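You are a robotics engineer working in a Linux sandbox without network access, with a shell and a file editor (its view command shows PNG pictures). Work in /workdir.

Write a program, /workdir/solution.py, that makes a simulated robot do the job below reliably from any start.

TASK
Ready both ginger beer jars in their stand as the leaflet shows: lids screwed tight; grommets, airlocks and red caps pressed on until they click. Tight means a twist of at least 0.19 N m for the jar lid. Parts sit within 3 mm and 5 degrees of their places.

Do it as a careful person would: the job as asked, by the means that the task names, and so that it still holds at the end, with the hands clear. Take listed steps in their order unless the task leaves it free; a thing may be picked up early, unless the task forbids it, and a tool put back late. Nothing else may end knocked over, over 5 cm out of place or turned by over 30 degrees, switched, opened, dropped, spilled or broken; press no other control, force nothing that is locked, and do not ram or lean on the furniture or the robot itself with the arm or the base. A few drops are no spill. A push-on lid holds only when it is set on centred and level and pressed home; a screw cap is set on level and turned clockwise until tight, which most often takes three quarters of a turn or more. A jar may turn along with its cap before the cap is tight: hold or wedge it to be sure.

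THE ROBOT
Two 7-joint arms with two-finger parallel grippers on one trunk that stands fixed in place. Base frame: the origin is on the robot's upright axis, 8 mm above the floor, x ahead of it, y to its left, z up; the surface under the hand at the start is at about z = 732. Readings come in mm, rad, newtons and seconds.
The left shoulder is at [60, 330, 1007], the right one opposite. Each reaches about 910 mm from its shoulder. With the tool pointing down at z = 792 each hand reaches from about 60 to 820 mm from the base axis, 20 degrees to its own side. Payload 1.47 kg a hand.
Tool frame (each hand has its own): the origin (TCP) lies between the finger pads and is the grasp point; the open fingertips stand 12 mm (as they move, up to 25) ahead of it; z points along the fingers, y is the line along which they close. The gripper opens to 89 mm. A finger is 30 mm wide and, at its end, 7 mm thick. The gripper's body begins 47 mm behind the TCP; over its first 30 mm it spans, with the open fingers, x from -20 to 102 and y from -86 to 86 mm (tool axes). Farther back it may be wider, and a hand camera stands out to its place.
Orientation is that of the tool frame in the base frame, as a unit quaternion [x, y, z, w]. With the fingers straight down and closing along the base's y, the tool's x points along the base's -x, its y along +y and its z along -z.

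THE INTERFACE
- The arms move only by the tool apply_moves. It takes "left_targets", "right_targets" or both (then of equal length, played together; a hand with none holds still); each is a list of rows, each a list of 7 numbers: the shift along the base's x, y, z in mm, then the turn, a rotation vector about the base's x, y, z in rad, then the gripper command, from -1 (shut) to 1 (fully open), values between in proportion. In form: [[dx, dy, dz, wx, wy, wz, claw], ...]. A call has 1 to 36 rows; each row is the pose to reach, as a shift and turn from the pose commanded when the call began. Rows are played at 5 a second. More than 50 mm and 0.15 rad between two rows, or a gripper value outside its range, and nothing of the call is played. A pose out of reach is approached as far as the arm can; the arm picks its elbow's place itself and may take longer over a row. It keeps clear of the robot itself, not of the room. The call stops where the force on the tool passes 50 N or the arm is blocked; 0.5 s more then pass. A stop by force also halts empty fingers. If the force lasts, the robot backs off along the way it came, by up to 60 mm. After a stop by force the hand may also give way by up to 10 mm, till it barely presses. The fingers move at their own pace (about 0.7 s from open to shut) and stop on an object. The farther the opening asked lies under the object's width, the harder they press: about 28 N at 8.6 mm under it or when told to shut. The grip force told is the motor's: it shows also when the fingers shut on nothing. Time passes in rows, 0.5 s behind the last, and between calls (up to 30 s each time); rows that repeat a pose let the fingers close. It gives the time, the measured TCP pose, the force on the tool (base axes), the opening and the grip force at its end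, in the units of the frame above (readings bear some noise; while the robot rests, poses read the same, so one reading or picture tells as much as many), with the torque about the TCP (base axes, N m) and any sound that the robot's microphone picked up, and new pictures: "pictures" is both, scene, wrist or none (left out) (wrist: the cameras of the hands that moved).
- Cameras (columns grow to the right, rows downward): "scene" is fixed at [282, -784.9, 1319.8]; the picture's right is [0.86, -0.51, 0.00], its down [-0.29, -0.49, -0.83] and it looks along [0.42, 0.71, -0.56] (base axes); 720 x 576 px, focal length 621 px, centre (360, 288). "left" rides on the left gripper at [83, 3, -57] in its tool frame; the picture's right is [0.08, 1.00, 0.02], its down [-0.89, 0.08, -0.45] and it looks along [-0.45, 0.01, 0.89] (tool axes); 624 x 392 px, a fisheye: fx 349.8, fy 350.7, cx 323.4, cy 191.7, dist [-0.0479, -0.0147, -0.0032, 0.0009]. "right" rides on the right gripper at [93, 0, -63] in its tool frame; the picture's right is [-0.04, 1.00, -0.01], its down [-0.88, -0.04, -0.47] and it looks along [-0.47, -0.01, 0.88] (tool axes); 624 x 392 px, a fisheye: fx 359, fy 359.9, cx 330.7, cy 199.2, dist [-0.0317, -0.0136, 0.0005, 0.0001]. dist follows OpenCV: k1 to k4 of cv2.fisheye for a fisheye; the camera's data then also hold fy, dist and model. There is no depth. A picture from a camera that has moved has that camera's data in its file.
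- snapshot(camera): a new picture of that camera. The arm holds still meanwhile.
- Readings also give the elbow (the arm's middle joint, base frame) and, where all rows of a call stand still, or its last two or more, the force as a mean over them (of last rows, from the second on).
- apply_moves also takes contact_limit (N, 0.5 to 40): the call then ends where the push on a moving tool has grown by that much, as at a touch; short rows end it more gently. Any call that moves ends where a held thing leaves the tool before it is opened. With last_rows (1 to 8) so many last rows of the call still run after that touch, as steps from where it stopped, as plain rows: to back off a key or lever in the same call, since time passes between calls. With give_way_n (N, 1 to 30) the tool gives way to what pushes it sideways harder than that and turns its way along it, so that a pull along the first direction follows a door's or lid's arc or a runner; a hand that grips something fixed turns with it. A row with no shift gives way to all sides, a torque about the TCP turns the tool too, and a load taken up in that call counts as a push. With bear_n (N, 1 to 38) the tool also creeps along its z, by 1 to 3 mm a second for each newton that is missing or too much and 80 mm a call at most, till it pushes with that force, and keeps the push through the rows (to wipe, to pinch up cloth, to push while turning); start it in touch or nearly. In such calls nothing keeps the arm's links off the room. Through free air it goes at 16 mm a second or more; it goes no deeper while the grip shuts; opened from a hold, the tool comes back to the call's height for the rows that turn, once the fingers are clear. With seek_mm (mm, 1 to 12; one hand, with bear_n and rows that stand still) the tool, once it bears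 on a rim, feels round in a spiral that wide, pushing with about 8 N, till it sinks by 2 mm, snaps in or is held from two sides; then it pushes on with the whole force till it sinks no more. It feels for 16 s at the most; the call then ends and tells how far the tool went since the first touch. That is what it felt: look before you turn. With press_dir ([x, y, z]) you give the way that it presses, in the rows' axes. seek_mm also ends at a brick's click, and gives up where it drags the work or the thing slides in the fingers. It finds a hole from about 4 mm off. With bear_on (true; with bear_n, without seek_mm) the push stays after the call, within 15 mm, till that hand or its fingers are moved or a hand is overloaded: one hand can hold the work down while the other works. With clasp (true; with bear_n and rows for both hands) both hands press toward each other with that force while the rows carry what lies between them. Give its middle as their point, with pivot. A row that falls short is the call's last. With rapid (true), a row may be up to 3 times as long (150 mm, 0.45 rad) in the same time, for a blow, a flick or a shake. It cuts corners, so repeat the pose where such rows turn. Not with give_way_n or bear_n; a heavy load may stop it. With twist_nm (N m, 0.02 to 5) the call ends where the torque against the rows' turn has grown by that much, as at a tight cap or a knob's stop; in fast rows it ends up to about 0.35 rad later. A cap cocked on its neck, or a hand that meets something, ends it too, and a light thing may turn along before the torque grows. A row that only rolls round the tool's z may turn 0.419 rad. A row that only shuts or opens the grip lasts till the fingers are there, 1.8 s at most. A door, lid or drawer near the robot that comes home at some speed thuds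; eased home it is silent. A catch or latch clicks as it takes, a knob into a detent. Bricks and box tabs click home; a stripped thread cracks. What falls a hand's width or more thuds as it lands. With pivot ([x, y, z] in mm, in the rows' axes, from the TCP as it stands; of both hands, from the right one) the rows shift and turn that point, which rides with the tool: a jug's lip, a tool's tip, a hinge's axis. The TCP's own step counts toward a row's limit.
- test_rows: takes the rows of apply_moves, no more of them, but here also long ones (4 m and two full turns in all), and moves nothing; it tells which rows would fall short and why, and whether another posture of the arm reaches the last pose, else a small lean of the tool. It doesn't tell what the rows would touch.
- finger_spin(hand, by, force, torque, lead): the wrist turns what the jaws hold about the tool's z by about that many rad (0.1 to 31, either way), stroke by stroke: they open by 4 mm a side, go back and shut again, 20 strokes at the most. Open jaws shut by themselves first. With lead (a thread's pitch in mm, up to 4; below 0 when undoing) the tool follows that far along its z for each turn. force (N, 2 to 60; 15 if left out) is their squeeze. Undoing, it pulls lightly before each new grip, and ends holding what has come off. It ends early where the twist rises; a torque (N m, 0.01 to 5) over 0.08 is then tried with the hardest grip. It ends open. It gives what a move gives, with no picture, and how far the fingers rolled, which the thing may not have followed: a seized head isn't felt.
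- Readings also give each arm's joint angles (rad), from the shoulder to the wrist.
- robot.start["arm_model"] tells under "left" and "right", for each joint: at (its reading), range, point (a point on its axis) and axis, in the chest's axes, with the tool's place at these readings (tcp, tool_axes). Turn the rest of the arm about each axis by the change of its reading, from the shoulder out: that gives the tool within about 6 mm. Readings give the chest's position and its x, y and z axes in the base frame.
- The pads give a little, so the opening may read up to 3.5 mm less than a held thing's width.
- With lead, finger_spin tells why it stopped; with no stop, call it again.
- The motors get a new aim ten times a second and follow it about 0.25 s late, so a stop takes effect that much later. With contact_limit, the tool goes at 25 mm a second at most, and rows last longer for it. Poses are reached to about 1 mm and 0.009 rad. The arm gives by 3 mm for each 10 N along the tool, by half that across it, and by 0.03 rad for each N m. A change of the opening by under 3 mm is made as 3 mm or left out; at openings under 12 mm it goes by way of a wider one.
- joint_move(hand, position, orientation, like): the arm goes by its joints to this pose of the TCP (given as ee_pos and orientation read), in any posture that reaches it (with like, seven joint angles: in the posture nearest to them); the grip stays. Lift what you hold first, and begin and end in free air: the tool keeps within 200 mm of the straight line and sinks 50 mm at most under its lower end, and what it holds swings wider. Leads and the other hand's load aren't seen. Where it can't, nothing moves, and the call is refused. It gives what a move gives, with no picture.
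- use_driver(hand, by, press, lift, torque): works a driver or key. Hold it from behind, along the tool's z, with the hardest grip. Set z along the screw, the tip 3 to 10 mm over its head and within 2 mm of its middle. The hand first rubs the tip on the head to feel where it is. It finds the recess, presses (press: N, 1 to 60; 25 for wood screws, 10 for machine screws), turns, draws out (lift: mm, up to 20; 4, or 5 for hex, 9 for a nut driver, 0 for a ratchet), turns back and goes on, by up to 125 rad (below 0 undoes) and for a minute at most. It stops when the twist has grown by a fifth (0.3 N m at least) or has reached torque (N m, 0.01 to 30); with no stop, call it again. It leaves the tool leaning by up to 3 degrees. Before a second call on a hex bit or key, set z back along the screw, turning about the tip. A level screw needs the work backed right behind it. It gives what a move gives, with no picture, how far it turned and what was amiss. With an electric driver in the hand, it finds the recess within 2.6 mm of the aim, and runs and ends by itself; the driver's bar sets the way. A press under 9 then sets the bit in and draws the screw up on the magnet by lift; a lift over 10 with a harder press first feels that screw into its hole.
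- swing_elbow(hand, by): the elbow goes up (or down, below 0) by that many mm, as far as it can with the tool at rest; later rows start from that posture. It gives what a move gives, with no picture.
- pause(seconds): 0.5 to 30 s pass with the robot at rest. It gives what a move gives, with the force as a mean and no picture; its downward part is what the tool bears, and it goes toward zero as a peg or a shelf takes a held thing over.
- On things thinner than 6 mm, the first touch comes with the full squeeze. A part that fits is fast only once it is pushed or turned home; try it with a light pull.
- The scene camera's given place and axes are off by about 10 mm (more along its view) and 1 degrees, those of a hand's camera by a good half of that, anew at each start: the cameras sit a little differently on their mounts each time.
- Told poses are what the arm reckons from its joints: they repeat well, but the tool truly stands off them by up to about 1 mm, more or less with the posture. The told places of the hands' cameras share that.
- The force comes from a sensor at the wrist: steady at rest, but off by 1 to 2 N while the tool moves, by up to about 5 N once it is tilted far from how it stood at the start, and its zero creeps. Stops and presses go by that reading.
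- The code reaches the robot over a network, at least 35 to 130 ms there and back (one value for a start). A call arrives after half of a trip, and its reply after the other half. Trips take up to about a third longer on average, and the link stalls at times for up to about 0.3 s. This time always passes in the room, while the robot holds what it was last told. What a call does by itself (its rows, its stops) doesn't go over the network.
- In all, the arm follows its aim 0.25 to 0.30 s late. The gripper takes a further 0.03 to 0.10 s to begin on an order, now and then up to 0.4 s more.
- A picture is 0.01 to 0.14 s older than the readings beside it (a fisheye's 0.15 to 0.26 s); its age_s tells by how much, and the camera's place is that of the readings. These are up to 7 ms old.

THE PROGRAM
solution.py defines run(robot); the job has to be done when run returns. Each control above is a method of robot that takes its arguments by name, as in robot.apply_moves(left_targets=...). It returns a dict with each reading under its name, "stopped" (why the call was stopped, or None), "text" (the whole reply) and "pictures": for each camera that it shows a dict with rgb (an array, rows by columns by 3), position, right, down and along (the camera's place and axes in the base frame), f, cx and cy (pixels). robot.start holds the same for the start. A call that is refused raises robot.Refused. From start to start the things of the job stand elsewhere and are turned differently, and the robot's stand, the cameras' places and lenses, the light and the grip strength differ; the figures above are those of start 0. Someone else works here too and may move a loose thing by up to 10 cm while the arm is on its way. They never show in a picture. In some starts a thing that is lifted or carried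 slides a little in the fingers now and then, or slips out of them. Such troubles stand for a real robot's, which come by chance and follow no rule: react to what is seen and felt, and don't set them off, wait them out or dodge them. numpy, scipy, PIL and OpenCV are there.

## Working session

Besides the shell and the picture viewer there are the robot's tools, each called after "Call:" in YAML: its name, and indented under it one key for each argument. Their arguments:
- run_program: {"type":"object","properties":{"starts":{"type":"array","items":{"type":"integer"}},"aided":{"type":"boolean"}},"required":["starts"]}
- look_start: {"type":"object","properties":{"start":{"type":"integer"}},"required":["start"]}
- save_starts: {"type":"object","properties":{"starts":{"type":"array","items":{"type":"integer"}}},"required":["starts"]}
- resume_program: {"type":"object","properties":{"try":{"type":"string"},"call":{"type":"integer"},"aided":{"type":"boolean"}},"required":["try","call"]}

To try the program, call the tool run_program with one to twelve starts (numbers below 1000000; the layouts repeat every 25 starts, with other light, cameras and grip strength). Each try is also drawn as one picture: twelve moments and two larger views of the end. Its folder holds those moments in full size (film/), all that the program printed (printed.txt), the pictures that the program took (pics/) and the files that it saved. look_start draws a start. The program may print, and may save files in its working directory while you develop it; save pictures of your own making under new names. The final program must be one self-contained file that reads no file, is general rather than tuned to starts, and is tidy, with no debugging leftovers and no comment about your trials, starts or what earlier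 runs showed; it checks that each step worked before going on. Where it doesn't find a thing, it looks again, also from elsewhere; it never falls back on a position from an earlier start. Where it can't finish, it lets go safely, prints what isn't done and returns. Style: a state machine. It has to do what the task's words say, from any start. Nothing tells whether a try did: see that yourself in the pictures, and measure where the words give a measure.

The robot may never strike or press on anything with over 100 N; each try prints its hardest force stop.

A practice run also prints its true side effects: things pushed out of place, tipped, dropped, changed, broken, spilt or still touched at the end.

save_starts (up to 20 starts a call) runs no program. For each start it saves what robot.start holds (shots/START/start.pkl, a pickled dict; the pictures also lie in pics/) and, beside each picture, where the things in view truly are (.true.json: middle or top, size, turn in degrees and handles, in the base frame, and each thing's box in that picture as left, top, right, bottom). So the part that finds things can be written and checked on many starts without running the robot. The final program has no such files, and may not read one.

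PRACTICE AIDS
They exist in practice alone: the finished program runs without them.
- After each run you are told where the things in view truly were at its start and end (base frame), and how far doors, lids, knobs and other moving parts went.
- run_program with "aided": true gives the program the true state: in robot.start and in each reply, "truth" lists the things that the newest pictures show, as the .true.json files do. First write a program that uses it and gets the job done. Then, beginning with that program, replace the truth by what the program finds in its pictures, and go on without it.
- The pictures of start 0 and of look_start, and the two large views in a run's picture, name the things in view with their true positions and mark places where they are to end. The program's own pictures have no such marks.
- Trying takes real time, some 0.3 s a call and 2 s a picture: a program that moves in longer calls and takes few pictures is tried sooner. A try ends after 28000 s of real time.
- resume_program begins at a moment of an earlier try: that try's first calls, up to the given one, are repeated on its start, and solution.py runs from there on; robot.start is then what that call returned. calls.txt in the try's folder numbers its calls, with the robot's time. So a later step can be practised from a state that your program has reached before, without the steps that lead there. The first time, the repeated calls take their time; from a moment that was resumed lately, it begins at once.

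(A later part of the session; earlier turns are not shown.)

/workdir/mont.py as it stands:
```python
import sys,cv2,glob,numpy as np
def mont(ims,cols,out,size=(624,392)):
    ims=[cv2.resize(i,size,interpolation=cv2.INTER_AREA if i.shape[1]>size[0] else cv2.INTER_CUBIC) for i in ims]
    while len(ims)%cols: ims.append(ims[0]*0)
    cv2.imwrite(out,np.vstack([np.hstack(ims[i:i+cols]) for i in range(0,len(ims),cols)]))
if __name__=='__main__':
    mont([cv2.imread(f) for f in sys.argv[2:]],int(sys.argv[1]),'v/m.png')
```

```bash
cd /workdir && sed -n 1,400p src/p3_job.py
```

```text
# ---------------------------------------------------------------- the parts

class State(Enum):
    SURVEY = auto()
    CHOOSE = auto()
    FIND = auto()
    LOOK_ROUND = auto()
    TURN_UP = auto()
    GRASP = auto()
    LIFT = auto()
    CARRY = auto()
    SET = auto()
    PUT_BACK = auto()
    CHECK = auto()
    SCREW = auto()
    PRESS = auto()
    TICK_OFF = auto()
    GIVE_UP = auto()
    FINISH = auto()


@dataclass(frozen=True)
class Part:
    """A part's measures. `rim`, `set_at` and `home` are heights of its foot over the pocket's floor."""
    name: str
    radius: float
    height: float
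    grip_width: float
    grip_from: float    # how near to its foot the fingers reach
    waist: float        # where it is held when it has fallen over
    rim: float          # where it begins to enter its seat
    set_at: float       # where it is let go
    home: float
    fastening: State

    @property
    def steady(self):
        """The lean from which it comes to stand by itself."""
        return 0.85 if self.radius > 0.85 * self.height else 0.03

    @property
    def skin(self):
        return SKINS[self.name]


JAR = Part("jar", 39, 110, 48, 95, 68, 24, 0, 0, State.TICK_OFF)
WEIGHT = Part("weight", 19.5, 22, 14, 14, 6, 110, 89, 82, State.TICK_OFF)
LID = Part("lid", 28.5, 16, 56.5, 2, 8, 110, 102.4, 97.2, State.SCREW)
GROMMET = Part("grommet", 12, 14.6, 24, 7, 9.5, 113.2, 108.6, 108, State.PRESS)
AIRLOCK = Part("airlock", 16, 68, 32, 47, 52, 122.3, 109.8, 108.3, State.PRESS)
FLOAT = Part("float", 10, 30, 20, 21, 17, 176.3, 157, 142, State.TICK_OFF)
CAP = Part("cap", 19, 12.6, 38, 2, 6.3, 176.3, 168.2, 167, State.PRESS)
PARTS = (JAR, WEIGHT, LID, GROMMET, AIRLOCK, FLOAT, CAP)    # in the leaflet's order

POCKET_FLOOR = 3.5      # over the boards
BOARD_THICKNESS = 10.0
GRIP_MARGIN = 12.0      # by how much the jaws open beyond a part's width
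TIGHT = 0.30            # N m, well over the 0.19 that is asked for
STROKE = 1.0            # of the wrist, in turning a lid
LEAST_LID_TURN = 2.5    # a lid that binds sooner sits askew
HARDEST_PUSH = 41.0     # N
BACKWARD = -0.58        # how far the fingers can lean back, with the camera just above the board
FLAT = 1.12             # how far they can lean forward
MOST_VISITS = 14        # to one state for one part

# Where a part feels for its seat, as distance and bearing from where the seat was seen.
TAPS = [(0.0, 0.0)] + [(1.3, k * math.pi / 3) for k in (0, 3, 1, 4, 2, 5)]
WIDE_TAPS = TAPS + [(2.5, k * math.pi / 5) for k in (0, 5, 1, 6, 9, 4, 2, 7, 8, 3)]


def heel(width):
    """The fingers' lowest corner, in the tool frame."""
    return np.array([-15.0, 0.0, fingertip(width)])


def gripping(point, width, yaw, tilt):
    """The pose for taking an upright round part whose axis goes up from `point`."""
    lead = np.clip(3.0 / math.tan(tilt), 3.0 + width / 10, 13.0)
    return Pose.putting(heel(width), point - lead * heading(yaw), yaw, tilt)


def pinching(part, body, floor, yaw, tilt):
    """The pose for taking a fallen part by its waist, clear of the floor, and its width between the jaws."""
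    waist, across = body.point(part.waist * UP), heading(yaw - math.pi / 2)
    sides = (body.point(part.skin) - waist) @ across
    depth = np.clip(0.35 * part.radius, 4.5, 13)
    room = waist[2] - floor - 2 - depth * math.cos(tilt)
    inset = np.clip(room / max(abs(math.sin(tilt)), 0.1), 3, 15)
    local = ((inset - 15) * np.sign(tilt), -(sides.max() + sides.min()) / 2, fingertip(np.ptp(sides)) - depth)
    lift = max(0, inset * abs(math.sin(tilt)) - room)
    return Pose.putting(local, waist + lift * UP, yaw, tilt), np.ptp(sides)


def upright_tilt(held):
    """The tilt of the tool at which a part, given in the tool frame, stands upright."""
    return math.atan2(held.axes[0, 2], -held.axes[2, 2])


@cache
def hand_points(width, opening):
    """Points on the hand, in the tool frame, as its jaws close from `opening` to `width`."""
    tip, inner, outer = fingertip(width), width / 2, opening / 2
    slabs = [(-15, 15, inner, outer + 7, tip), (-15, 15, inner, outer + 14, tip - 10),
             (-15, 15, inner, outer + 14, -5), (-15, 15, inner, outer + 32, -18),
             (-20, 20, 0, outer + 42, -45), (20, 105, 0, 45, -47), (-45, 115, 0, 62, -77)]
    slabs += [(-50, 50, 0, 55, z) for z in range(-115, -270, -38)]
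    return np.array([(x, side * y, z) for back, front, near, far, z in slabs for side in (1, -1)
                     for x in np.linspace(back, front, 6) for y in np.linspace(near, far, 4)])


def clearance(points, obstacles):
    """The least distance from the points to upright cylinders, given as rows of x, y, top, radius."""
    offset = points[:, None] - obstacles[None, :, :3]
    return np.maximum(np.hypot(offset[..., 0], offset[..., 1]) - obstacles[:, 3], offset[..., 2]).min()


# ---------------------------------------------------------------- one side of the bench

class Station:
    """One arm with what it knows of its board, of the stand and of its own jar."""

    def __init__(self, robot, name):
        self.arm = Arm(robot, name)
        self.level, self.scale = 750.0, 0.97    # the boards' height and the parts' size, till measured
        self.board = None   # the middle of its parts
        self.pocket = None
        self.loose = {}     # part: where it was last seen
        self.placed = []
        self.pegs = []
        self.holders = []   # where the peg and the socket of the board may be, as obstacles

    def body(self, name, foot):
        return Body(EDGES[name], foot, LEVEL, self.scale)

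    @property
    def seat(self):
        """The middle of the pocket's floor."""
        return self.pocket.foot

    def over_seat(self, height):
        return self.seat + self.scale * height * UP

    def obstacles(self, but=None):
        """What stands on this side, as rows of x, y, top and radius."""
        rows = [(*(body.foot + self.scale * part.height * UP), self.scale * part.radius)
                for part, body in self.loose.items() if part is not but]
        rows += [(*self.over_seat(part.home + part.height), self.scale * part.radius) for part in self.placed]
        rows += [(*(peg.foot + 11 * UP), 4.0) for peg in self.pegs]
        return rows + ([(*self.over_seat(JAR.rim), 58.0)] if self.pocket else [])

    def known_things(self):
        """Points on each thing whose place is known."""
        yield from (body.point(part.skin) for part, body in self.loose.items())
        yield from (self.pocket.point(part.skin + part.home * UP) for part in self.placed)
        if self.pocket:
            yield self.pocket.point([(x, y, z) for x in (-44, 44) for y in (-44, 44) for z in (-13, JAR.rim)])

    def view(self, point, height, opening=WIDE_OPEN, **how):
        self.arm.opening = opening
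        self.arm.move(self.arm.viewing(at_height(point, self.level + height), **how), rest=2)
        return self.arm.look()

    def survey(self, shift):
        """Find the stand and the parts, and calibrate the camera on them; `shift` moves all viewpoints."""
        arm = self.arm
        arm.camera.reset()
        ahead_of_robot = np.array([690.0, 0.0, 0.0]) + shift
        overview = self.view(ahead_of_robot + (-60, 70 * arm.side, 0), 400, turn=0.35 * arm.side, tilt=0.65)
        if not self.search_stand(overview, ahead_of_robot - (100, 0, 0), 250):
            return False
        beside_stand = at_height(self.seat, self.level) + (0, 200 * arm.side, 0)
        pictures = [self.view(beside_stand + shift - (0, 30 * arm.side, 0), 400)]
        matches = {part: search(self.body(part.name, beside_stand), pictures, 240, 2.5, band=2.5)
                   for part in (LID, CAP, FLOAT, WEIGHT, GROMMET)}
        found = {part: body for part, (body, score) in matches.items() if score > 0.65}
        if len(found) < 3:
            return False
        self.board = np.mean([body.foot for body in found.values()], axis=0)
        centre, facing = self.board + shift / 2, arm.facing(self.board)
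        ahead, aside = heading(facing), heading(facing - arm.side * math.pi / 2)
        pictures += [self.view(centre + 55 * ahead - 30 * aside, 270, 30, tilt=0.25),
                     self.view(centre, 280, 60, turn=-0.7 * arm.side),
                     self.view(centre + 70 * ahead + 50 * aside, 260, 45),
                     self.view(centre - 20 * ahead + 70 * aside, 245, 75, tilt=0.3)]
        found, share = calibrate(arm.camera, pictures, found)
        if share < 0.6:
            return False
        fitted = next(iter(found.values()))
        self.level, self.scale, self.loose = fitted.foot[2], 1.005 * fitted.scale, found
        for part in set(PARTS) - set(found):
            guess = self.body(part.name, at_height(self.board, self.level))
            if not self.locate(part, guess, pictures, 200):
                self.locate(part, guess, [overview], 200)
        self.board = np.mean([body.foot for body in self.loose.values()], axis=0)
        self.holders = [(*(self.loose[part].foot + 13 * UP), 32.0) for part in (GROMMET, AIRLOCK) if part in self.loose]
        return self.search_stand(overview, self.seat, 130)

    def search_stand(self, picture, centre, reach, empty_pockets=2):
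        """Find the stand's empty pockets, and note the one on this side."""
        picture, pockets = copy(picture), []
        picture.clear = picture.clear.copy()
        guess = self.body("pocket", at_height(centre, self.level + POCKET_FLOOR))
        for _ in range(empty_pockets):
            guess, score = search(guess, [picture], reach, 3, np.arange(0, math.pi / 2, 0.1), 3, 3)
            if score < 0.58:
                return False
            pockets.append(refine(guess, [picture], (3, 3, 0, 0, 0, 0.05))[0])
            picture.cover(guess.point(1.1 * guess.edges[1].high))
            reach = 120
        self.pocket = max(pockets, key=lambda pocket: pocket.foot[1] * self.arm.side)
        return True

    def locate(self, part, guess, pictures, reach=0):
        """Search the pictures for a part within `reach` of the guess, and note its place."""
        body, _ = search(guess, pictures, reach, 2.0, band=1.6)
        body, score = search(body, pictures, 6, 1.0)
        if score < (0.5 if part in (JAR, AIRLOCK) else 0.65):
            return False
        body, _ = refine(body, pictures)
        if part is JAR:
            quarter_turn = np.radians(np.arange(0, 90, 1.5))
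            body, _ = search(replace(body, edges=JAR_BODY), pictures, 0, yaws=quarter_turn, band=0.6, thin=1)
            body, _ = refine(replace(body, edges=EDGES["jar"] + JAR_BODY), pictures, (1, 1, 0, 0, 0, 0.05), (3, 2, 2))
        self.loose[part] = replace(body, edges=guess.edges)
        return True

    def sight_seat(self, picture, reach):
        """Find the pocket, or the topmost wide part in it, within `reach` of its last place."""
        if self.placed:
            mark = LID if LID in self.placed else JAR
            guess, yaws = self.body(mark.name, self.over_seat(mark.home)), (0.0,)
            if mark is not self.placed[-1]:
                guess.edges = guess.edges[:1]
        else:
            guess, yaws = self.pocket, np.arange(-0.1, 0.11, 0.02)
        body, score = search(guess, [picture], reach, 1.0, yaws)
        if score < 0.58:
            return False
        body, _ = refine(body, [picture], (5, 5, 0, 0, 0, 0 if self.placed else 0.05))
        self.pocket = replace(self.pocket, foot=at_height(body.foot, self.seat[2])) if self.placed else body
        return True


# ---------------------------------------------------------------- the job

class Job:
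    """The state machine: each state's method does its step and returns the next state."""

    def __init__(self, robot):
        self.stations = [Station(robot, "left"), Station(robot, "right")]
        self.station = self.stations[-1]
        self.given_up = []
        self.visits = Counter()
        self.part = None
        self.overhead = None    # the picture in which the part was found
        self.grip = None        # the pose in which it was taken
        self.barred_yaws = []   # of grips that something was in the way of
        self.held = None        # its pose in the tool frame
        self.lid_turn = 0.0     # how far the lid has been turned since it was set on

    def run(self):
        state = State.SURVEY
        while state:
            self.visits[state] += 1
            if self.visits[state] > MOST_VISITS:
                state = State.GIVE_UP
            try:
                state = getattr(self, state.name.lower())()
            except Slipped:
                print(f"the {self.part.name} slipped out of the {self.arm.name} hand")
                state = State.CHECK if state is State.SET else State.LOOK_ROUND

    # ------------------------------------------------------------ helpers

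    @property
    def arm(self):
        return self.station.arm

    @property
    def other(self):
        return self.stations[self.station is self.stations[0]]

    @property
    def width(self):
        return self.station.scale * self.part.grip_width

    def obstacles(self):
        return np.array(self.station.obstacles(but=self.part) + self.other.obstacles())

    def safe_level(self):
        """The height at which the empty hand is above all that stands on the bench."""
        return max([self.station.level + JAR.height] + [top for _, _, top, _ in self.obstacles()]) + 45

    def aloft(self, pose):
        return self.arm.leaning_out(pose.raised(self.safe_level()))

    def travel(self, goal, opening):
        arm = self.arm
        risen = self.aloft(arm.pose)
        if risen.point[2] > arm.pose.point[2] + 1:
            arm.move(risen)
        arm.opening = opening
        arm.move(self.aloft(goal), rest=2)

    def wheeling_level(self):
        return self.safe_level() + self.part.waist + 10

    def wheel_to(self, goal):
        """Go to above the goal, turning the hand while it hangs straight over the board."""
        arm, board, level = self.arm, self.station.board, self.wheeling_level()
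        hub = at_height(arm.shoulder + min(span(board - arm.shoulder), 600) * heading(arm.facing(board)), level)
        return arm.move(arm.pose.raised(level), Pose(hub, arm.pose.yaw, 0.0), Pose(hub, goal.yaw, 0.0),
                        goal.raised(level), step=20)

    def unwind(self):
        """Turn the hand to face forward again, if it doesn't."""
        arm = self.arm
        if not 0.1 < arm.pose.tilt < 0.9 or abs(arm.pose.yaw - arm.facing(arm.pose.point)) > 1.3:
            self.wheel_to(arm.viewing(at_height(arm.pose.point, self.station.level + 330)))

    def lower_to(self, goal, beyond):
        """Go down to the goal and so far beyond it. Returns why the hand stopped short, or None."""
        return (self.arm.move(goal.shifted(60 * UP), step=15, rest=2, contact_limit=6)
                or self.arm.move(goal.shifted(8 * UP), step=4, rest=2, contact_limit=4)
                or self.arm.move(goal.shifted(-beyond * UP), step=1.2, rest=1, contact_limit=3))

    def park(self):
        """Take the hand out of the other's way. True if it got there."""
        self.unwind()
        self.arm.move(self.aloft(self.arm.pose))
        return self.arm.rest()

    def look(self):
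        """A picture without the other side's jar and its twin of the part."""
        picture, other = self.arm.look(), self.other
        if other.placed:
            corners = [(x, y, z) for x in (-31, 31) for y in (-31, 31) for z in (JAR.rim, JAR.height)]
            picture.cover(other.pocket.point(corners))
        if self.part in other.loose:
            picture.cover(other.loose[self.part].point(self.part.skin))
        return picture

    def look_for_stray(self, eye, turn=0.0):
        """A picture without all that is known, taken from no farther out than the board reaches."""
        beyond = max(0, (eye - self.station.board)[1] * self.arm.side - 100)
        self.travel(self.arm.viewing(eye - (0, beyond * self.arm.side, 0), turn), 15)
        picture = self.arm.look()
        for station in self.stations:
            for points in station.known_things():
                picture.cover(points)
        return picture

    def carry_level(self):
        """The height at which the held part's foot clears all on its way."""
        station = self.station
        tops = [station.level + part.height for part in PARTS[len(station.placed) + 1:]]
        return max(tops + [station.over_seat(self.part.rim)[2]]) + 15

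    def seat_yaw(self, yaw, part_yaw):
        """The tool's yaw at the seat, if it has `yaw` while the part has `part_yaw`."""
        facing = self.arm.facing(self.station.seat)
        if self.part is not JAR:
            return facing
        return facing + wrapped(yaw + self.station.pocket.yaw - part_yaw - facing, math.pi / 2)

    def plan_grip(self):
        """The steepest grip that keeps clear of other things and reaches both part and seat."""
        arm, station, part = self.arm, self.station, self.part
        body, obstacles = station.loose[part], self.obstacles()
        hand = hand_points(self.width, self.width + GRIP_MARGIN)
        lift = (self.carry_level() - body.foot[2]) * UP

        def cost(grip):
            yaw = self.seat_yaw(grip.yaw, body.yaw)
            over = Pose.putting(grip.local(body.foot), station.over_seat(part.rim + 25), yaw, grip.tilt)
            short = sum(not arm.reaches(pose) for pose in (grip, grip.shifted(lift), over))
            turn = max(abs(grip.yaw - arm.facing(body.foot)), abs(yaw - arm.facing(station.seat)))
            crowding = max(0, 5 - clearance(grip.world(hand), obstacles))
            return 5 * short + self.barred(grip) + grip.tilt + 0.25 * turn + 0.12 * crowding

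        return min((gripping(body.point(part.grip_from * UP), self.width, arm.facing(body.foot) + turn, tilt)
                    for turn in np.arange(-1.2, 1.21, 0.1) for tilt in np.arange(0.2, 0.81, 0.04)), key=cost)

    def hardship(self, pose, width, obstacles):
        """How ill a pose suits the arm, and how near the hand comes to other things there."""
        arm, hand = self.arm, pose.world(hand_points(width, width + GRIP_MARGIN))
        turn = abs(pose.yaw - arm.facing(pose.point))
        unfit = turn > 2.7 or not (arm.at_ease(pose) and arm.reaches(pose.raised(self.wheeling_level())))
        return 5 * unfit + 0.05 * turn + 0.3 * max(0, 4 - clearance(hand, obstacles))

    def work_place(self):
        """A spot on the board with room to turn the part up, and the bearing in which the fingers lean there."""
        arm, station = self.arm, self.station
        obstacles = np.array([*self.obstacles(), *station.holders])

        def cost(place):
            spot, yaw = place
            poses = [Pose.putting((0, 0, 20), spot + 14 * UP, *way)
```

```bash
cd /workdir && sed -n 400,770p src/p3_job.py; cat xp.py; cat seg.sh ev.sh rep.py
```

```text
            poses = [Pose.putting((0, 0, 20), spot + 14 * UP, *way)
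                     for way in ((yaw, FLAT), (yaw - arm.side * math.pi, BACKWARD))]
            room = min(clearance(spot[None] - 100 * UP, obstacles), 60)
            askew = abs(yaw - arm.outward(spot))
            return sum(self.hardship(pose, self.width + 10, obstacles) for pose in poses) - 0.04 * room + 0.3 * askew

        spots = [spot for spot in grid(station.board, 80, 20).reshape(-1, 3) if span(spot - station.board) < 85]
        return min(((spot, arm.outward(spot) + turn) for spot in spots for turn in np.linspace(-0.6, 0.6, 7)), key=cost)

    def pinches(self, obstacles):
        """The ways to take a fallen part, each as its cost, pose and width."""
        station, part = self.station, self.part
        body = station.loose[part]
        on_table = body.point(part.skin)[:, 2].min() < station.level - BOARD_THICKNESS / 2
        floor, facing = station.level - BOARD_THICKNESS * on_table, self.arm.facing(body.foot)
        lies = math.sin(body.lean) > 0.19
        yaws = bearing(body.axes[:, 2 if lies else 1]) + np.radians(range(0, 360, 90 if lies or part is JAR else 30))
        for yaw, tilt in product(yaws, (BACKWARD, -0.52, -0.2, 0.0, 0.2, 0.45, 0.7, 1.05, FLAT)):
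            grip, width = pinching(part, body, floor, facing + wrapped(yaw - facing), tilt)
            if width + GRIP_MARGIN < WIDE_OPEN and not 0.2 < abs(grip.axes[:, 1] @ body.axes[:, 2]) < 0.95:
                yield self.hardship(grip, width, obstacles) + self.barred(grip) + 0.2 * abs(tilt), grip, width

    def releases(self, grip, width, spot, leaning, obstacles):
        """The ways to set the part down on the spot, each as its cost, with the work that is left, and pose."""
        part, level = self.part, self.station.level
        held = self.station.loose[part].into(grip.point, grip.axes)
        points = np.concatenate([held.point(part.skin), [heel(width), heel(width) * (-1, 1, 1)]])
        tilts = {grip.tilt}
        if abs(held.axes[1, 2]) < 0.5:
            tilts.update(np.clip(upright_tilt(held) + np.radians([-90, 0, 90]), BACKWARD, FLAT))
        for tilt, turn in product(tilts, np.arange(-4, 2) * math.pi / 4):
            release = Pose.putting(held.point(part.waist * UP), spot, leaning + self.arm.side * turn, tilt)
            release = release.shifted((level - release.world(points)[:, 2].min()) * UP)
            body = held.out_of(release.point, release.axes)
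            if body.lean < part.steady:
                left = body.lean
            elif tilt == grip.tilt or abs(body.lean - math.pi / 2) < 0.03:
                left = 2 + body.axes[:, 2] @ heading(leaning) + 2 * (body.lean > 2.5)
            else:
                continue
            fall = body.point(part.skin)[:, 2].min() - level
            yield self.hardship(release, width, obstacles) + left + 0.03 * fall, release

    def plan_turn(self):
        """The cost, grip, width and pose for setting down that bring a fallen part nearest to standing.

        The fingers can pitch a part by a quarter turn if its top points the way that they
        come from. Where they can't come from there, the part is first laid to suit them.
        """
        place, obstacles = self.work_place(), self.obstacles()
        return min(((taking + leaving, grip, width, release) for taking, grip, width in self.pinches(obstacles)
                    for leaving, release in self.releases(grip, width, *place, obstacles)), key=first)

    def barred(self, grip):
        return 2 * sum(max(0, 0.7 - abs(grip.yaw - bar)) for bar in self.barred_yaws)

    def close_on(self, width):
        """Close the fingers. True if they hold something of that width, else they open again."""
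        arm = self.arm
        arm.open_to(width - 6 if self.part is GROMMET else 0)
        if abs(arm.width - width) < 7 and arm.squeezing:
            return True
        arm.open_to(width + GRIP_MARGIN)
        return False

    def sight_held(self, picture):
        """How far ahead of its reckoned place the held part shows, and the share of its edges that fit."""
        body = self.held.out_of(picture.tcp, picture.tool)
        fitted, share = refine(body, [picture], reaches=(7, 4, 2))
        return (fitted.foot - body.foot) @ heading(self.arm.pose.yaw), share

    def follow_slide(self, picture):
        """If the part has slid in the fingers, fit its pose in them anew."""
        part, plane = self.part, turned(self.arm.pose.yaw * UP)
        body, top = self.held.out_of(picture.tcp, picture.tool), part.height * UP
        ahead, share = self.sight_held(picture)
        if abs(ahead) > 1.1 or share < 0.4:
            feet = grid(body.foot, 8, 1.0, plane[:, 0], UP).reshape(-1, 3)
            scores = likeness(body, feet, [picture], band=0.8) - 0.02 * np.linalg.norm(feet - body.foot, axis=1)
            pitch = 0.1 if part in (JAR, AIRLOCK) else 0.01
            slid, share = refine(replace(body, foot=feet[scores.argmax()]), [picture], (2, 0.5, 2, 0, pitch, 0),
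                                 (6, 4, 3, 2), top, plane)
            body = slid if share > 0.5 else body
        if part is JAR:
            body, _ = search(replace(body, edges=JAR_BODY), [picture], 0, yaws=np.radians(np.arange(-9, 10)),
                             band=0.8, thin=1)
            body, _ = refine(replace(body, edges=EDGES["jar"] + JAR_BODY), [picture], (1, 1, 1, 0.02, 0.02, 0.05),
                             (4, 3, 2, 2), top, plane)
        self.held = replace(body.into(picture.tcp, picture.tool), edges=self.held.edges)

    def holding_at(self, foot, yaw=None):
        """The tool's pose that has the held part upright with its foot at `foot`."""
        tilt = upright_tilt(self.held)
        if yaw is None:
            yaw = self.seat_yaw(0.0, self.held.out_of(ZERO, Pose(ZERO, 0.0, tilt).axes).yaw)
        return Pose.putting(self.held.foot, foot, yaw, tilt)

    def let_go(self):
        self.arm.move(self.arm.measured)
        self.arm.open_to(self.width + (4 if self.part is WEIGHT else 10))

    def lid_grip(self, turn):
        arm, station = self.arm, self.station
        point = at_height(station.loose[LID].foot, station.over_seat(LID.home + 3)[2])
        return arm.first_in_reach([gripping(point, self.width, arm.facing(point) + turn, tilt)
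                                   for tilt in np.arange(0.12, 0.81, 0.04)])

    def turn_lid(self, sense):
        """One stroke, clockwise if `sense` is 1, with a light push. True if the lid stands a twist of TIGHT."""
        arm, centre, grip = self.arm, self.station.loose[LID].foot, self.lid_grip(sense * STROKE / 2)
        push = -3 * UP - heading(arm.facing(centre))
        if arm.move(grip, step=8, turn=0.14):
            return False
        free, angle, twist = arm.twist(centre), 0.0, 0.0
        arm.open_to(0)
        while angle < STROKE and twist < TIGHT and abs(arm.width - self.width) < 5:
            angle += 0.25 if twist < 0.09 else 0.05
            if arm.move(grip.swung(centre, -sense * angle).shifted(push), turn=0.09):
                break
            twist = arm.twist(centre) - free
        self.lid_turn += sense * angle
        arm.move(grip.swung(centre, -sense * angle))
        arm.open_to(self.width + GRIP_MARGIN)
        return twist >= TIGHT

    # ------------------------------------------------------------ states

    def survey(self):
        """Let each hand in turn look over its side, from other places if need be."""
        for station in self.stations:
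            station.arm.unfold()
            station.arm.rest()
        for station in self.stations:
            if not any(station.survey(np.array(shift)) for shift in ((0, 0, 0), (-70, 50, 0), (50, -60, 0))):
                self.given_up.append(station)
            station.arm.rest()
        return State.CHOOSE

    def choose(self):
        """Take the leaflet's next step; each step is done on both jars before the next."""
        busy = [station for station in self.stations if station not in self.given_up and CAP not in station.placed]
        if not busy:
            return State.FINISH
        station = min(busy, key=lambda one: (len(one.placed), one is not self.station))
        if station is not self.station and not self.park():
            return State.FINISH
        self.station, self.part = station, PARTS[len(station.placed)]
        self.visits, self.barred_yaws = Counter(), []
        return State.FIND

    def find(self):
        """Look down on the part's last place, and on what stands near it."""
        station, part = self.station, self.part
        if part not in station.loose:
            return State.LOOK_ROUND
        self.travel(self.arm.viewing(station.loose[part].foot + (part.height + 130) * UP), WIDE_OPEN)
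        self.overhead = picture = self.look()
        if not station.locate(part, station.loose[part], [picture]):
            return State.LOOK_ROUND
        if part is GROMMET and not station.pegs:
            picture.cover(station.loose[part].point(part.skin))
            peg, score = search(station.body("peg", station.loose[part].foot), [picture], 36, 0.7, band=1.0, thin=1)
            station.pegs += [peg] if score > 0.5 else []
        return State.GRASP

    def look_round(self):
        """Look for a part that has been moved or has fallen, first near the hand, then farther off."""
        arm, station, part = self.arm, self.station, self.part
        station.loose.pop(part, None)
        stray = Tumbled(part.name, station.scale, (station.level, station.level - BOARD_THICKNESS))
        spots = [arm.pose.point, station.board, station.seat]
        spots += [(station.board + station.seat) / 2 + (ahead, 0, 0) for ahead in (100, -100)]
        self.unwind()
        for spot in filter(in_range, spots):
            for hint in stray.hints(self.look_for_stray(at_height(spot, station.level + 330)), 210)[:2]:
                plane = (1 + part.height / 250) * turned(arm.facing(hint) * UP)
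                near = [self.look_for_stray(hint + plane @ (ahead, aside, 125), turn * arm.side)
                        for ahead, aside, turn in ((-100, 0, 1.3), (20, 95, 0), (20, -95, 0))]
                score, body = stray.pose(near, hint)
                if score < 0.65:
                    continue
                if body.lean > 0.2 or abs(stray.afloat(body)) > 2.5:
                    station.loose[part] = body
                    return State.TURN_UP
                floor = stray.lowest(body) - stray.afloat(body)
                station.loose[part] = station.body(part.name, at_height(body.point(stray.middle), floor))
                return State.FIND
        return State.GIVE_UP

    def turn_up(self):
        """Take a fallen part, bring it a step nearer to standing, and set it down on the board."""
        arm = self.arm
        cost, grip, width, release = self.plan_turn()
        if cost > 12:
            return State.GIVE_UP
        arm.opening = width + GRIP_MARGIN
        if self.wheel_to(grip) or self.lower_to(grip, 0) or not self.close_on(width):
            self.barred_yaws.append(grip.yaw)
            return State.LOOK_ROUND
        arm.load_width, self.barred_yaws = arm.width, []
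        self.wheel_to(release)
        self.lower_to(release, 8)
        arm.move(arm.measured)
        arm.open_to(width + GRIP_MARGIN)
        return State.LOOK_ROUND

    def grasp(self):
        """Hover over the part, aim by a last look, go down and close the fingers on it."""
        arm, station, part = self.arm, self.station, self.part
        seen, grip = station.loose[part], self.plan_grip()
        hover = grip.shifted((part.height - part.grip_from + 22) * UP)
        self.travel(hover, self.width + GRIP_MARGIN)
        if arm.move(hover, step=20, rest=2, contact_limit=5):
            return self.bar(grip)
        pictures = [arm.look()]
        if not station.locate(part, seen, pictures):
            return State.FIND
        if part is JAR:
            station.locate(part, seen, pictures + [self.overhead])
        shift = station.loose[part].foot - seen.foot
        self.grip = grip.shifted(shift)
        if arm.move(hover.shifted(shift), self.grip, step=4, rest=1, contact_limit=4) or not self.close_on(self.width):
            return self.bar(grip)
        return State.LIFT

    def bar(self, grip):
        """Shun a grip that has failed. Every other time, make sure that the part still stands."""
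        self.barred_yaws.append(grip.yaw)
        return State.FIND if len(self.barred_yaws) % 2 else State.LOOK_ROUND

    def lift(self):
        """See how the part sits in the fingers, and lift it."""
        arm, body = self.arm, self.station.loose[self.part]
        picture = arm.look()
        self.held = body.into(picture.tcp, picture.tool)
        self.held.foot[1] = 0
        pushed, share = self.sight_held(picture)
        if abs(pushed) > 0.9 and share > 0.5:
            self.held.foot += pushed * heading(arm.pose.yaw) @ picture.tool
        if span(body.foot - self.station.seat) < 10 and self.part.fastening is not State.TICK_OFF:
            # A part that is taken off its seat again may be fast after all: a light pull tells.
            if arm.move(self.grip.shifted(6 * UP), step=0.5, contact_limit=2.5):
                arm.move(self.grip)
                self.let_go()
                return State.SCREW if self.part is LID else State.TICK_OFF
        arm.load_width = arm.width
        arm.move(self.grip.shifted((self.carry_level() - body.foot[2]) * UP), step=20)
        return State.CARRY

    def carry(self):
        """Bring the part to just short of its seat, where one picture shows both."""
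        arm, station = self.arm, self.station
        over = self.holding_at(at_height(station.seat, self.carry_level()))
        arm.move(arm.pose.raised(over.point[2]), over.shifted(-50 * heading(over.yaw)), step=25, rest=2)
        picture = self.look()
        self.follow_slide(picture)
        if station.sight_seat(picture, 8):
            return State.SET
        arm.move(arm.pose.shifted(140 * UP - 30 * heading(over.yaw)), step=25, rest=2)
        if station.placed:
            station.sight_seat(self.look(), 50)
        else:
            station.search_stand(self.look(), station.seat, 150, 1 if self.other.placed else 2)
        return State.CARRY

    def set(self):
        """Lower the part into its seat; if it meets the rim, tap round till it goes in."""
        arm, station, part = self.arm, self.station, self.part
        goal = self.holding_at(station.over_seat(part.set_at))
        falls_home = part in (WEIGHT, FLOAT)
        beyond, short = (0, 5) if falls_home else (7, 0.45 * (part.rim - part.set_at))
        first_try = self.visits[State.SET] % 2
        arm.clicks, self.lid_turn = min(arm.clicks, 0), 0.0
        arm.move(goal.raised(arm.pose.point[2]), self.holding_at(station.over_seat(part.rim + 6)), step=15, rest=2)
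        for distance, angle in TAPS if first_try else WIDE_TAPS:
            aim = goal.shifted(distance * heading(goal.yaw + angle))
            if distance:
                arm.move(arm.pose.shifted(3 * UP), aim.raised(arm.pose.point[2] + 3), rest=1)
            arm.move(aim.shifted(-beyond * UP), step=1.5, contact_limit=6)
            excess = arm.measured.point[2] - goal.point[2]
            if excess < -6:
                break   # nothing bears the part here
            if excess < short:
                self.let_go()
                return State.CHECK
        return State.CARRY if first_try else State.PUT_BACK

    def put_back(self):
        """Stand the held part where it was taken from."""
        arm = self.arm
        goal = self.holding_at(self.station.loose[self.part].foot, self.grip.yaw)
        level = self.holding_at(at_height(goal.point, self.carry_level())).point[2]
        arm.move(arm.pose.raised(level), goal.raised(level), goal.shifted(15 * UP), step=20)
        arm.move(goal.shifted(-5 * UP), step=1.5, contact_limit=3)
        self.let_go()
        return State.FIND

    def check(self):
        """See that the part sits centred on its seat, from a second and third place if need be."""
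        arm, station, part = self.arm, self.station, self.part
        guess = station.body(part.name, station.over_seat(part.set_at if part is LID else part.home))
        arm.move(arm.pose.shifted((part.height - part.grip_from + 15) * UP), step=8)
        arm.opening = WIDE_OPEN
        for rise, back in ((15, 30), (20, 25), (40, -35)):
            arm.move(arm.pose.shifted(rise * UP - back * heading(arm.pose.yaw)), step=15, rest=2)
            pictures = [arm.look()]
            body, score = search(guess, pictures, 8, 1.0)
            if score > 0.5 and span(body.foot - guess.foot) < 5:
                station.loose[part] = refine(body, pictures)[0]
                return part.fastening
        return State.LOOK_ROUND

    def screw(self):
        """Turn the lid clockwise, stroke by stroke, till it is tight; undo one that binds too soon."""
        arm = self.arm
        arm.opening = self.width + GRIP_MARGIN
        arm.move(arm.leaning_out(self.lid_grip(0.0).shifted(30 * UP)))
        if not any(self.turn_lid(1) for _ in range(20)):
            return State.FIND
        if self.lid_turn > LEAST_LID_TURN:
            return State.TICK_OFF
        for _ in range(math.ceil(self.lid_turn / STROKE) + 1):
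            self.turn_lid(-1)
        return State.FIND

    def press(self):
        """Push the part straight down with both fingertips, harder and harder, till it clicks."""
        arm, station, part = self.arm, self.station, self.part
        if arm.clicks > 0:
            return State.TICK_OFF
        top = at_height(station.loose[part].foot, station.over_seat(part.set_at + part.height)[2])
        arm.opening = station.scale * (20 if part is GROMMET else 31) - 7
        touch = arm.first_in_reach([Pose.putting(heel(arm.opening), top, arm.facing(top), tilt)
                                    for tilt in np.arange(0.16, 0.81, 0.04)])
        arm.move(touch.raised(arm.pose.point[2]), touch.shifted(8 * UP), step=15, rest=3)
        free = arm.force
        arm.move(touch.shifted(-6 * UP), step=1.5, contact_limit=3)
        # Under load the arm gives outward: lean against that, and steer back what is left.
        start, lean = arm.measured.point, -0.3 * heading(touch.yaw)
        for _ in range(20):
            force = arm.force - free
            if arm.clicks > 0 or force[2] > HARDEST_PUSH or start[2] - arm.measured.point[2] > 6:
                break
            drift = at_height(start - arm.measured.point + 0.4 * force, 0)
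            arm.move(arm.pose.shifted(2.5 * (lean - UP) + 0.7 * drift))
        arm.move(replace(touch, point=start), touch.shifted(15 * UP), step=6)
        return State.TICK_OFF if arm.clicks > 0 else State.FIND

    def tick_off(self):
        self.station.placed.append(self.part)
        del self.station.loose[self.part]
        self.arm.clicks = min(self.arm.clicks, 0)   # what has popped out has to snap in with the next part
        return State.CHOOSE

    def give_up(self):
        """Leave this jar as it is, with nothing in the hand, and go on with the other."""
        if self.arm.load_width:
            self.arm.load_width = None
            self.put_back()
        self.given_up.append(self.station)
        return State.CHOOSE

    def finish(self):
        self.park()
        for station in self.stations:
            missing = ", ".join(part.name for part in PARTS if part not in station.placed)
            print(f"{station.arm.name} jar: " + (f"not done: {missing}" if missing else "ready"))


def run(robot):
    Job(robot).run()

def run(robot):
    OUT.append(open('out.txt', 'w', buffering=1))
    st = dict(robot.start); st['pictures'] = robot.snapshot(camera='right')['pictures']
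    R = Spy(robot); R.start = st
    arm = Arm(R, 'right'); arm.pose = Pose(ZERO, 0., 0.); arm.take_measured_pose()
    top = np.array([760.3, 60.6, 917.]); left = heading(arm.facing(top) + math.pi / 2)
    def touch_pose(w, off=ZERO): return arm.first_in_reach([Pose.putting(heel(w), top + off, arm.facing(top), t) for t in np.arange(.16, .81, .04)])
    def begin(w, off):
        arm.opening = w; t = touch_pose(w, off * left)
        arm.move(t.shifted(6 * UP), step=15, rest=4); f0 = arm.force; arm.move(t.shifted(-6 * UP), step=1.5, contact_limit=3); return t, f0, arm.measured.point
    for D, n, back, opt in ((30, 1, 0, {}), (46, 2, 0, {}), (36, 1, 0, {}), (42, 1, 0, {}), (46, 2, 1, {}), (46, 2, 3, {}), (60, 12, 0, dict(contact_limit=28)), (60, 12, 0, dict(contact_limit=32)), (60, 12, 0, dict(contact_limit=36)), (60, 2, 0, dict(contact_limit=36)), (60, 2, 0, dict(contact_limit=40))):
        t, free, start = begin(24, 0); d = -0.3 * heading(t.yaw) - UP; p = arm.pose; c = arm.reply['clock']
        s = arm.play([p.shifted(D * d * (k + 1) / n) for k in range(n)] + ([p.shifted(D * d)] * back + [p] if back else []), **opt)
        print(D, n, back, opt, arm.force - free, arm.measured.point - start, arm.width, 'dt %.1f' % (arm.reply['clock'] - c), arm.clicks, (s or '')[:70])
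        arm.move(replace(t, point=start), t.shifted(8 * UP), step=6)
    arm.move(t.shifted(20 * UP), step=6)
#!/bin/bash
# seg.sh run from to
awk -v a=$2 -v b=$3 '{ if (match($0,/ c[0-9]+/)) n=substr($0,RSTART+2,RLENGTH-2)+0 } n>=a && n<=b' runs/$1/out.txt | sed -E 's/ +/ /g; s/\[ /[/g; s/ \]/]/g; s/\.0,/,/g; s/stopped in row ([0-9]+) \([a-z ]+\)/STOP\1/; s/the force on the tool changed by as much.*/touch/; s/; the commanded pose.*//; s/stops so far[^|]*//; s/ hand out of reach, approached as far as the arm can/OOR/' | if [ -z "$4" ]; then sed -E 's/ j \[[^]]*\] el \[[^]]*\]//; s/ T \[[^]]*\]//'; else cat; fi
#!/bin/bash
# ev.sh run pattern : the recovery events for a part
grep -E "STATE|NOTE|hints|POSE|PLAN|leant|blocked|thud" runs/$1/out.txt | awk -v p="$2" '/^STATE/{on=($0 ~ p)} on' | grep -vE "choose|tick_off" | sed -E 's/ +/ /g; s/\[ /[/g; s/ \]/]/g; s/ j \[[^]]*\]//; s/ T \[[^]]*\]//; s/STATE (left|right) [a-z]+ /S /' | cut -c1-190
import sys,glob,re,pickle,numpy as np
# compact report of anything off the plain path
for r in sorted(glob.glob(f'runs/{sys.argv[1]}*')):
    L=open(r+'/out.txt').read().split('\n'); print('==',r[5:]); seq={}; key=None; ev={}; j6=9; el=9999; st=''
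    for l in L:
        if l.startswith('STATE'):
            w=l.split(); st=w[-3]
            if len(w)==6 and st not in('choose','finish'): key=(w[1][0],w[2]); seq.setdefault(key,[]).append((st,w[-2]))
        elif l.startswith('CAL'): cal=l
        elif l.startswith(('Trace','  File','NOTE')) or 'Error' in l: print(l)
        elif l.startswith('HELD'):
            m=re.search(r'err \[([^]]*)\]',l)
            if 'SLIDE' in l or m and np.linalg.norm(np.array(m[1].split(),float))>2.3: ev.setdefault(key,[]).append(' '.join(l.split()[3:]))
        elif l.startswith('   c'):
            m=re.search(r'j \[([^]]*)\] el \[([^]]*)\](.*)',l); j6=min(j6,float(m[1].split()[3])); el=min(el,float(m[2].split()[1])); n=re.sub(r'(stops so far|hardest press of base)[^|]*','',m[3]).strip()
            n=re.sub(r'stopped in row \d+ \(\w+ hand\): the force on the tool changed[^|]*','touch' if st in('grasp','find','carry') else '',n).replace('heard: snap','').strip(' |')
            n=re.sub(r'stopped in row (\d+) \(\w+ hand\): the held thing left the tool.*',r'' if st=='press' else r'LEFT\1',n).strip(' |')
            if n: ev.setdefault(key,[]).append(l.split()[0]+' '+st+' '+n[:110])
    for k,v in seq.items():
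        names=[s for s,_ in v]; n=[int(v[i+1][1][1:])-int(v[i][1][1:]) for i in range(len(v)-1) if v[i][0]=='set']
        if len(set(names))<len(names) or names[-1]!='tick_off' or k in ev or max(n+[0])>9: print('  ',*k,v[0][1],' '.join(n[:4] for n in names) if len(set(names))<len(names) or names[-1]!='tick_off' else '','set',n,*ev.get(k,[]))
    print('   j6min',j6,'elbow',el,ev.get(None,''),[l for l in L if l.startswith('STATE')][-1][-11:])
```

```bash
cd /workdir && cat off.py vi.py c8.py c9.py; ls runs | tr '\n' ' '; cat runs/022*/printed.txt | cut -c1-220
```

```text
import os; os.environ['OMP_NUM_THREADS']='1'
import pickle,glob,sys,time
from final import *
from mont import mont
np.set_printoptions(linewidth=220,suppress=True,precision=1)
NM=dict(jar='starter jar',weight='glass weight',lid='jar lid',grommet='grommet',airlock='airlock',float='airlock float',cap='dust cap',stand='jar stand')
PART={p.name:p for p in PARTS}
def entries(*pats):
    for pat in pats:
        for r in sorted(glob.glob(f'/workdir/runs/{pat}' + ('' if 'start' in pat else '*'))):
            if not os.path.exists(r+'/log.pkl'): continue
            L=pickle.load(open(r+'/log.pkl','rb')); F=sorted([f for f in glob.glob(r+'/pics/*.png') if 'scene' not in f],key=lambda f:int(os.path.basename(f).split('_')[0]))[-len(L):]
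            for i,e in enumerate(L):
                e['file']=F[i]
                e['run']=r; e['i']=i; e['id']='%s:%d'%(r.split('/')[-1].replace('_start','s'),i); yield e
def rgb(e): return cv2.imread(e['file'])[...,::-1]
def pic(e):
    cam=HandCamera.__new__(HandCamera); vars(cam).update(e['cam'])
    return Picture(dict(e['pic'],rgb=rgb(e)),cam,e['w'])
def true(e,name,p):
    T=[t for t in e['truth'] or [] if t['name']==NM[name]]
    return min(T,key=lambda t:span(np.array(t['centre'])-p)) if T else None
def draw(e,P,bodies,size=220,zoom=1.2,centre=None,text=''):
    u=P.project(bodies[0].point(bodies[0].edges[0].high.mean(0)) if centre is None else centre)[0]
    o=np.clip(u-size/2,0,[624-size,392-size]).astype(int)
    im=cv2.resize(rgb(e)[o[1]:o[1]+size,o[0]:o[0]+size,::-1],None,fx=zoom,fy=zoom,interpolation=cv2.INTER_CUBIC)
    for b,c in zip(bodies,[(0,255,0),(255,0,255),(0,255,255)]):
        for ed in b.edges:
            for q in (P.project(b.point(b.showing(ed,P.eye)))-o+.5)*zoom-.5: cv2.circle(im,tuple(int(round(x)) for x in q.clip(-999,999)),0,c,-1)
    cv2.putText(im,e['id']+' '+text,(3,12),0,.4,(0,255,255),1); return im
def drops(pat='016'):
    E=list(entries(pat)); out=[]
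    for i,e in enumerate(E):
        if e['state']=='far' and i+3<len(E) and E[i+1]['state']=='near':
            near=E[i+1:i+4]; spot=np.array(e['pic']['position']); t=true(e,e['part'],spot); t2=true(near[0],e['part'],t['centre'])
            if t2 and span(np.subtract(t2['centre'],t['centre']))<30: out.append((e,near,t2))
    return out
from off import *
ids=sys.argv[2:]; ims=[]
for i in ids:
    r,n=i.split(':'); e=list(entries(r.replace('s','_start')))[int(n)]; im=rgb(e)[...,::-1].copy()
    if sys.argv[1]=='c': im=im[172:,220:440].copy()
    cv2.putText(im,i+' '+e['tag'],(3,14),0,.45,(0,255,255),1); ims.append(im)
mont(ims,min(len(ims),4 if sys.argv[1]=='c' else 2),'v/m.png',(300,300) if sys.argv[1]=='c' else (624,392))
import glob,re,numpy as np,collections,sys
R=collections.defaultdict(list)
for r in sorted(glob.glob('runs/'+sys.argv[1]+'_*')):
    st=None
    for l in open(r+'/out.txt'):
        if l.startswith('STATE'):
            if st and F: R[st[2]].append('%d%s%s'%(max(F),'B' if blocked else '','' if snap else '!')+('(%s k%.1f)'%(r[5:].replace('_start','s'),F[min(len(F)-1,7)]/6/2.5) if blocked or not snap else ''))
            w=l.split(); st=w if len(w)==6 and w[3]=='press' else None; F=[]; blocked=snap=0
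        elif st and l.startswith('   c'):
            F.append(float(re.search(r'F \[([^]]*)\]',l)[1].split()[2])); blocked|='blocked' in l; snap|='snap' in l
for k,v in R.items(): print(k,' '.join(sorted(v,key=lambda s:int(re.match(r'\d+',s)[0]))))
from off import *
import re
rows=[]
for r in sorted(glob.glob('runs/'+sys.argv[1]+'_*')):
    st=None
    for l in open(r+'/out.txt'):
        if l.startswith('  pic'):
            m=re.search(r'\[([^]]*)\] y\S+ t(\d+)',l); T=m and np.array(m[1].split(','),float); tt=m and int(m[2])
        if l.startswith('STATE'):
            if st and T is not None and len(S)>4:
                R=turned(bearing(T-(60,330 if st[1]=='left' else -330,0))*UP); P=np.array([(p-T)@R for p,_,_ in S]); F=np.array([f@R for _,f,_ in S]); W=np.array([w for *_,w in S]); F-=F[0]; k=F[:,2].argmax()
                rows.append((abs(P[1:k+1,1]-P[1,1]).max(),'%s %s t%d aim %s maxdrift %s F %s w %.1f>%.1f'%(r[5:].replace('_start','s'),st[1][0],tt,P[1,:2],np.abs(P[1:k+1]-P[1]).max(0),F[k],W[1],W[k])))
                if len(sys.argv)>2 and r.endswith(sys.argv[2]) and st[1]=='right' and not shown: shown=1; print(np.c_[P-[0,0,P[1,2]],F,W].T)
            w=l.split(); st=w if len(w)==6 and w[3]=='press' and w[2]=='airlock' else None; S=[]
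        elif st and l.startswith('   c'):
            v=re.findall(r'\[([^]]*)\]',l); S.append((np.array(v[0].split(),float),np.array(v[1].split(),float),float(re.search(r' w (\S+)',l)[1])))
        if l.startswith('CAL'): shown=0
print(len(rows))
for _,s in sorted(rows)[::-1][:12]: print(s)
003_start0 004_start0 004_start11 004_start13 004_start15 004_start18 004_start23 004_start3 004_start5 004_start7 004_start8 005_start7 006_start3 007_start0 008_start0 009_start0 010_start0 011_start0 012_start0 012_start3 013_start1 013_start10 013_start2 013_start4 013_start7 013_start9 014_start12 014_start14 014_start16 014_start17 014_start19 014_start20 014_start21 014_start22 014_start24 014_start29 014_start34 014_start6 015_start12 015_start19 015_start20 015_start21 015_start22 015_start30 015_start33 015_start34 016_start0 016_start11 016_start13 016_start15 016_start18 016_start23 016_start5 016_start8 017_start11 017_start15 017_start23 017_start3 017_start5 017_start8 018_start100 018_start101 018_start102 018_start104 018_start105 018_start106 018_start107 018_start108 018_start109 018_start110 018_start112 018_start118 020_start104 021_start104 022_start104 30 1 0 {} [ 0.5  0.5 23.2] [-4.7 -2.3 -1.4] 24.8 dt 0.8 0 
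46 2 0 {} [1.5 0.8 3.3] [-2.  -7.2 -2.4] 20.5 dt 2.0 1 stopped in row 2 (right hand): the arm was blocked; the commanded pose
36 1 0 {} [0.8 0.  1.4] [-1.3 -5.9 -1.5] 24.5 dt 2.1 1 stopped in row 1 (right hand): the arm was blocked (hand on something 
42 1 0 {} [ 0.2 -0.1  0.6] [-3.  -3.3 -1.4] 19.1 dt 1.9 1 stopped in row 1 (right hand): the arm was blocked; the commanded pose
46 2 1 {} [0.2 0.7 0.9] [-0.4  0.4 -0.1] 24.1 dt 2.0 1 
46 2 3 {} [-0.4  0.2  1. ] [-0.3  0.3  0. ] 24.5 dt 2.3 1 
60 12 0 {'contact_limit': 28} [-0.7 -0.9  1.8] [-4.3 -1.8  0.2] 18.0 dt 2.4 1 stopped in row 9 (right hand): the force on the tool changed by as muc
60 12 0 {'contact_limit': 32} [0.3 1.1 3.2] [-3.7 -2.6  0.4] 22.0 dt 2.7 1 stopped in row 10 (right hand): the force on the tool changed by as mu
60 12 0 {'contact_limit': 36} [ 0.7 -1.2  1.9] [-3.  -3.2  0.5] 19.4 dt 2.8 1 stopped in row 11 (right hand): the force on the tool changed by as mu
60 2 0 {'contact_limit': 36} [-0.5  1.2  2.8] [ -5.5  -4.2 -10.9] 22.3 dt 3.2 1 stopped in row 2 (right hand): the force on the tool changed by as muc
60 2 0 {'contact_limit': 40} [-0.2 -0.9 -0.4] [-4.8 -2.7 -2.9] 29.5 dt 3.1 1 stopped in row 2 (right hand): the force on the tool changed by as muc
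```

```bash
cd /workdir && ./seg.sh 018_start105 0 45 | cut -c1-150 | grep -v "^ c" | head -60; python vi.py f 018s105:6 018s105:0
```

```text
STATE right survey c0 t0
 pic 0 c6 
 search pocket 0.71 [686. -3. 753.5] yaw 0.0 lean 0.0
 refine pocket 0.46 [689.4 -6.2 753.5] yaw 0.9 lean 0.0
 search pocket 0.66 [689. -99. 753.5] yaw 0.0 lean 0.0
 refine pocket 0.54 [690.9 -100.4 753.5] yaw 0.9 lean 0.0
 pic 1 c8 
 search lid 0.96 [601.9 128.8 750.] yaw 0.0 lean 0.0 err [3.9 -2.2] 
 search cap 0.90 [704.4 271.3 750.] yaw 0.0 lean 0.0 err [2.4 -3.7] 
 search float 1.00 [691.9 186.3 750.] yaw 0.0 lean 0.0 err [1.9 -3.7] 
 search weight 0.97 [711.9 141.3 750.] yaw 0.0 lean 0.0 err [2.9 -2.7] 
 search grommet 0.96 [584.4 206.3 750.] yaw 0.0 lean 0.0 err [4.4 -3.7] 
 pic 2 c10 
 pic 3 c12 
 pic 4 c14 
 pic 5 c16 
CAL share 0.84 z 746.2 s 0.922 [-0.8 -0.5 -4.4] [598, 131, 753.0] y-16 t0 [746, 761.0]
 search airlock 0.79 [762.9 222.8 746.2] yaw 0.0 lean 0.0 err [-0.1 -1.2] 
 search airlock 0.83 [762.9 223.8 746.2] yaw 0.0 lean 0.0 err [-0.1 -0.2] 
 refine airlock 0.91 [762.7 224. 746.2] yaw -0.0 lean 0.0 err [-0.3 0.] 
 search jar 0.56 [792.9 136.8 746.2] yaw 0.0 lean 0.0 err [-0.1 -0.2] -7.0
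 search jar 0.61 [792.9 137.8 746.2] yaw 0.0 lean 0.0 err [-0.1 0.8] -7.0
 refine jar 0.75 [793. 137.6 746.2] yaw -0.0 lean 0.0 err [-0. 0.6] -7.0
 search ? 0.78 [793. 137.6 746.2] yaw 7.5 lean 0.0
 refine jar 0.76 [793. 137.6 746.2] yaw 7.1 lean 0.0 err [0. 0.6] 0.1
 search pocket 0.95 [683.4 -3.2 749.7] yaw 0.0 lean 0.0
 refine pocket 0.96 [684.3 -3.2 749.7] yaw 1.2 lean 0.0
 search pocket 0.91 [686.4 -99.2 749.7] yaw 0.0 lean 0.0
 refine pocket 0.95 [686.3 -99.4 749.7] yaw 1.1 lean 0.0
 pic 6 c19 
 search pocket 0.56 [686. -102. 753.5] yaw 0.0 lean 0.0
 pic 7 c21 
 search pocket 0.55 [682. -100. 753.5] yaw 0.0 lean 0.0
 pic 8 c23 
 search pocket 0.71 [679. -12. 753.5] yaw 0.0 lean 0.0
 refine pocket 0.68 [680.1 -9. 753.5] yaw 1.6 lean 0.0
 search pocket 0.54 [682. -36. 753.5] yaw 0.0 lean 0.0
STATE right choose c24 t44
STATE left jar find c26 t46
 pic 9 c28 [793, 137, 797.0] y-83 t0 [746, 848.0]
 search jar 0.95 [793. 137.6 746.2] yaw 7.1 lean 0.0 err [0. 0.6] 0.1
 search jar 0.98 [794. 137.6 746.2] yaw 7.1 lean 0.0 err [1. 0.6] 0.1
 refine jar 0.59 [793.8 137.4 746.2] yaw 7.1 lean 0.0 err [0.8 0.4] 0.1
 search ? 0.88 [793.8 137.4 746.2] yaw 7.1 lean 0.0
 refine jar 0.60 [793.8 137.4 746.2] yaw 7.6 lean 0.0 err [0.8 0.4] 0.6
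STATE left jar grasp c28 t49
 pic 10 c31 [793, 137, 797.0] y-83 t0 [746, 848.0]
 search jar 0.79 [793.8 137.4 746.2] yaw 7.6 lean 0.0 err [0.8 0.4] 0.6
 search jar 0.83 [793.8 137.4 746.2] yaw 7.6 lean 0.0 err [0.8 0.4] 0.6
 refine jar 0.88 [794. 137.2 746.2] yaw 7.6 lean 0.0 err [1. 0.2] 0.6
 search ? 0.75 [794. 137.2 746.2] yaw 7.6 lean 0.0
 refine jar 0.63 [794. 137.3 746.2] yaw 6.7 lean 0.0 err [1. 0.3] -0.3
 search jar 0.89 [793.8 137.4 746.2] yaw 7.6 lean 0.0 err [0.8 0.4] 0.6
 search jar 0.91 [793.8 137.4 746.2] yaw 7.6 lean 0.0 err [0.8 0.4] 0.6
 refine jar 0.73 [794. 137.3 746.2] yaw 7.6 lean 0.0 err [1. 0.3] 0.6
 search ? 0.81 [794. 137.3 746.2] yaw 7.6 lean 0.0
 refine jar 0.61 [793.9 137.3 746.2] yaw 7.0 lean 0.0 err [0.9 0.3] 0.0
STATE left jar lift c33 t57
 pic 11 c34 [794, 137, 797.0] y-83 t0 [746, 848.0]
 refine jar 0.97 [794. 137.2 746.2] yaw 7.0 lean 0.0 err [-0. 0.2] 0.0
```

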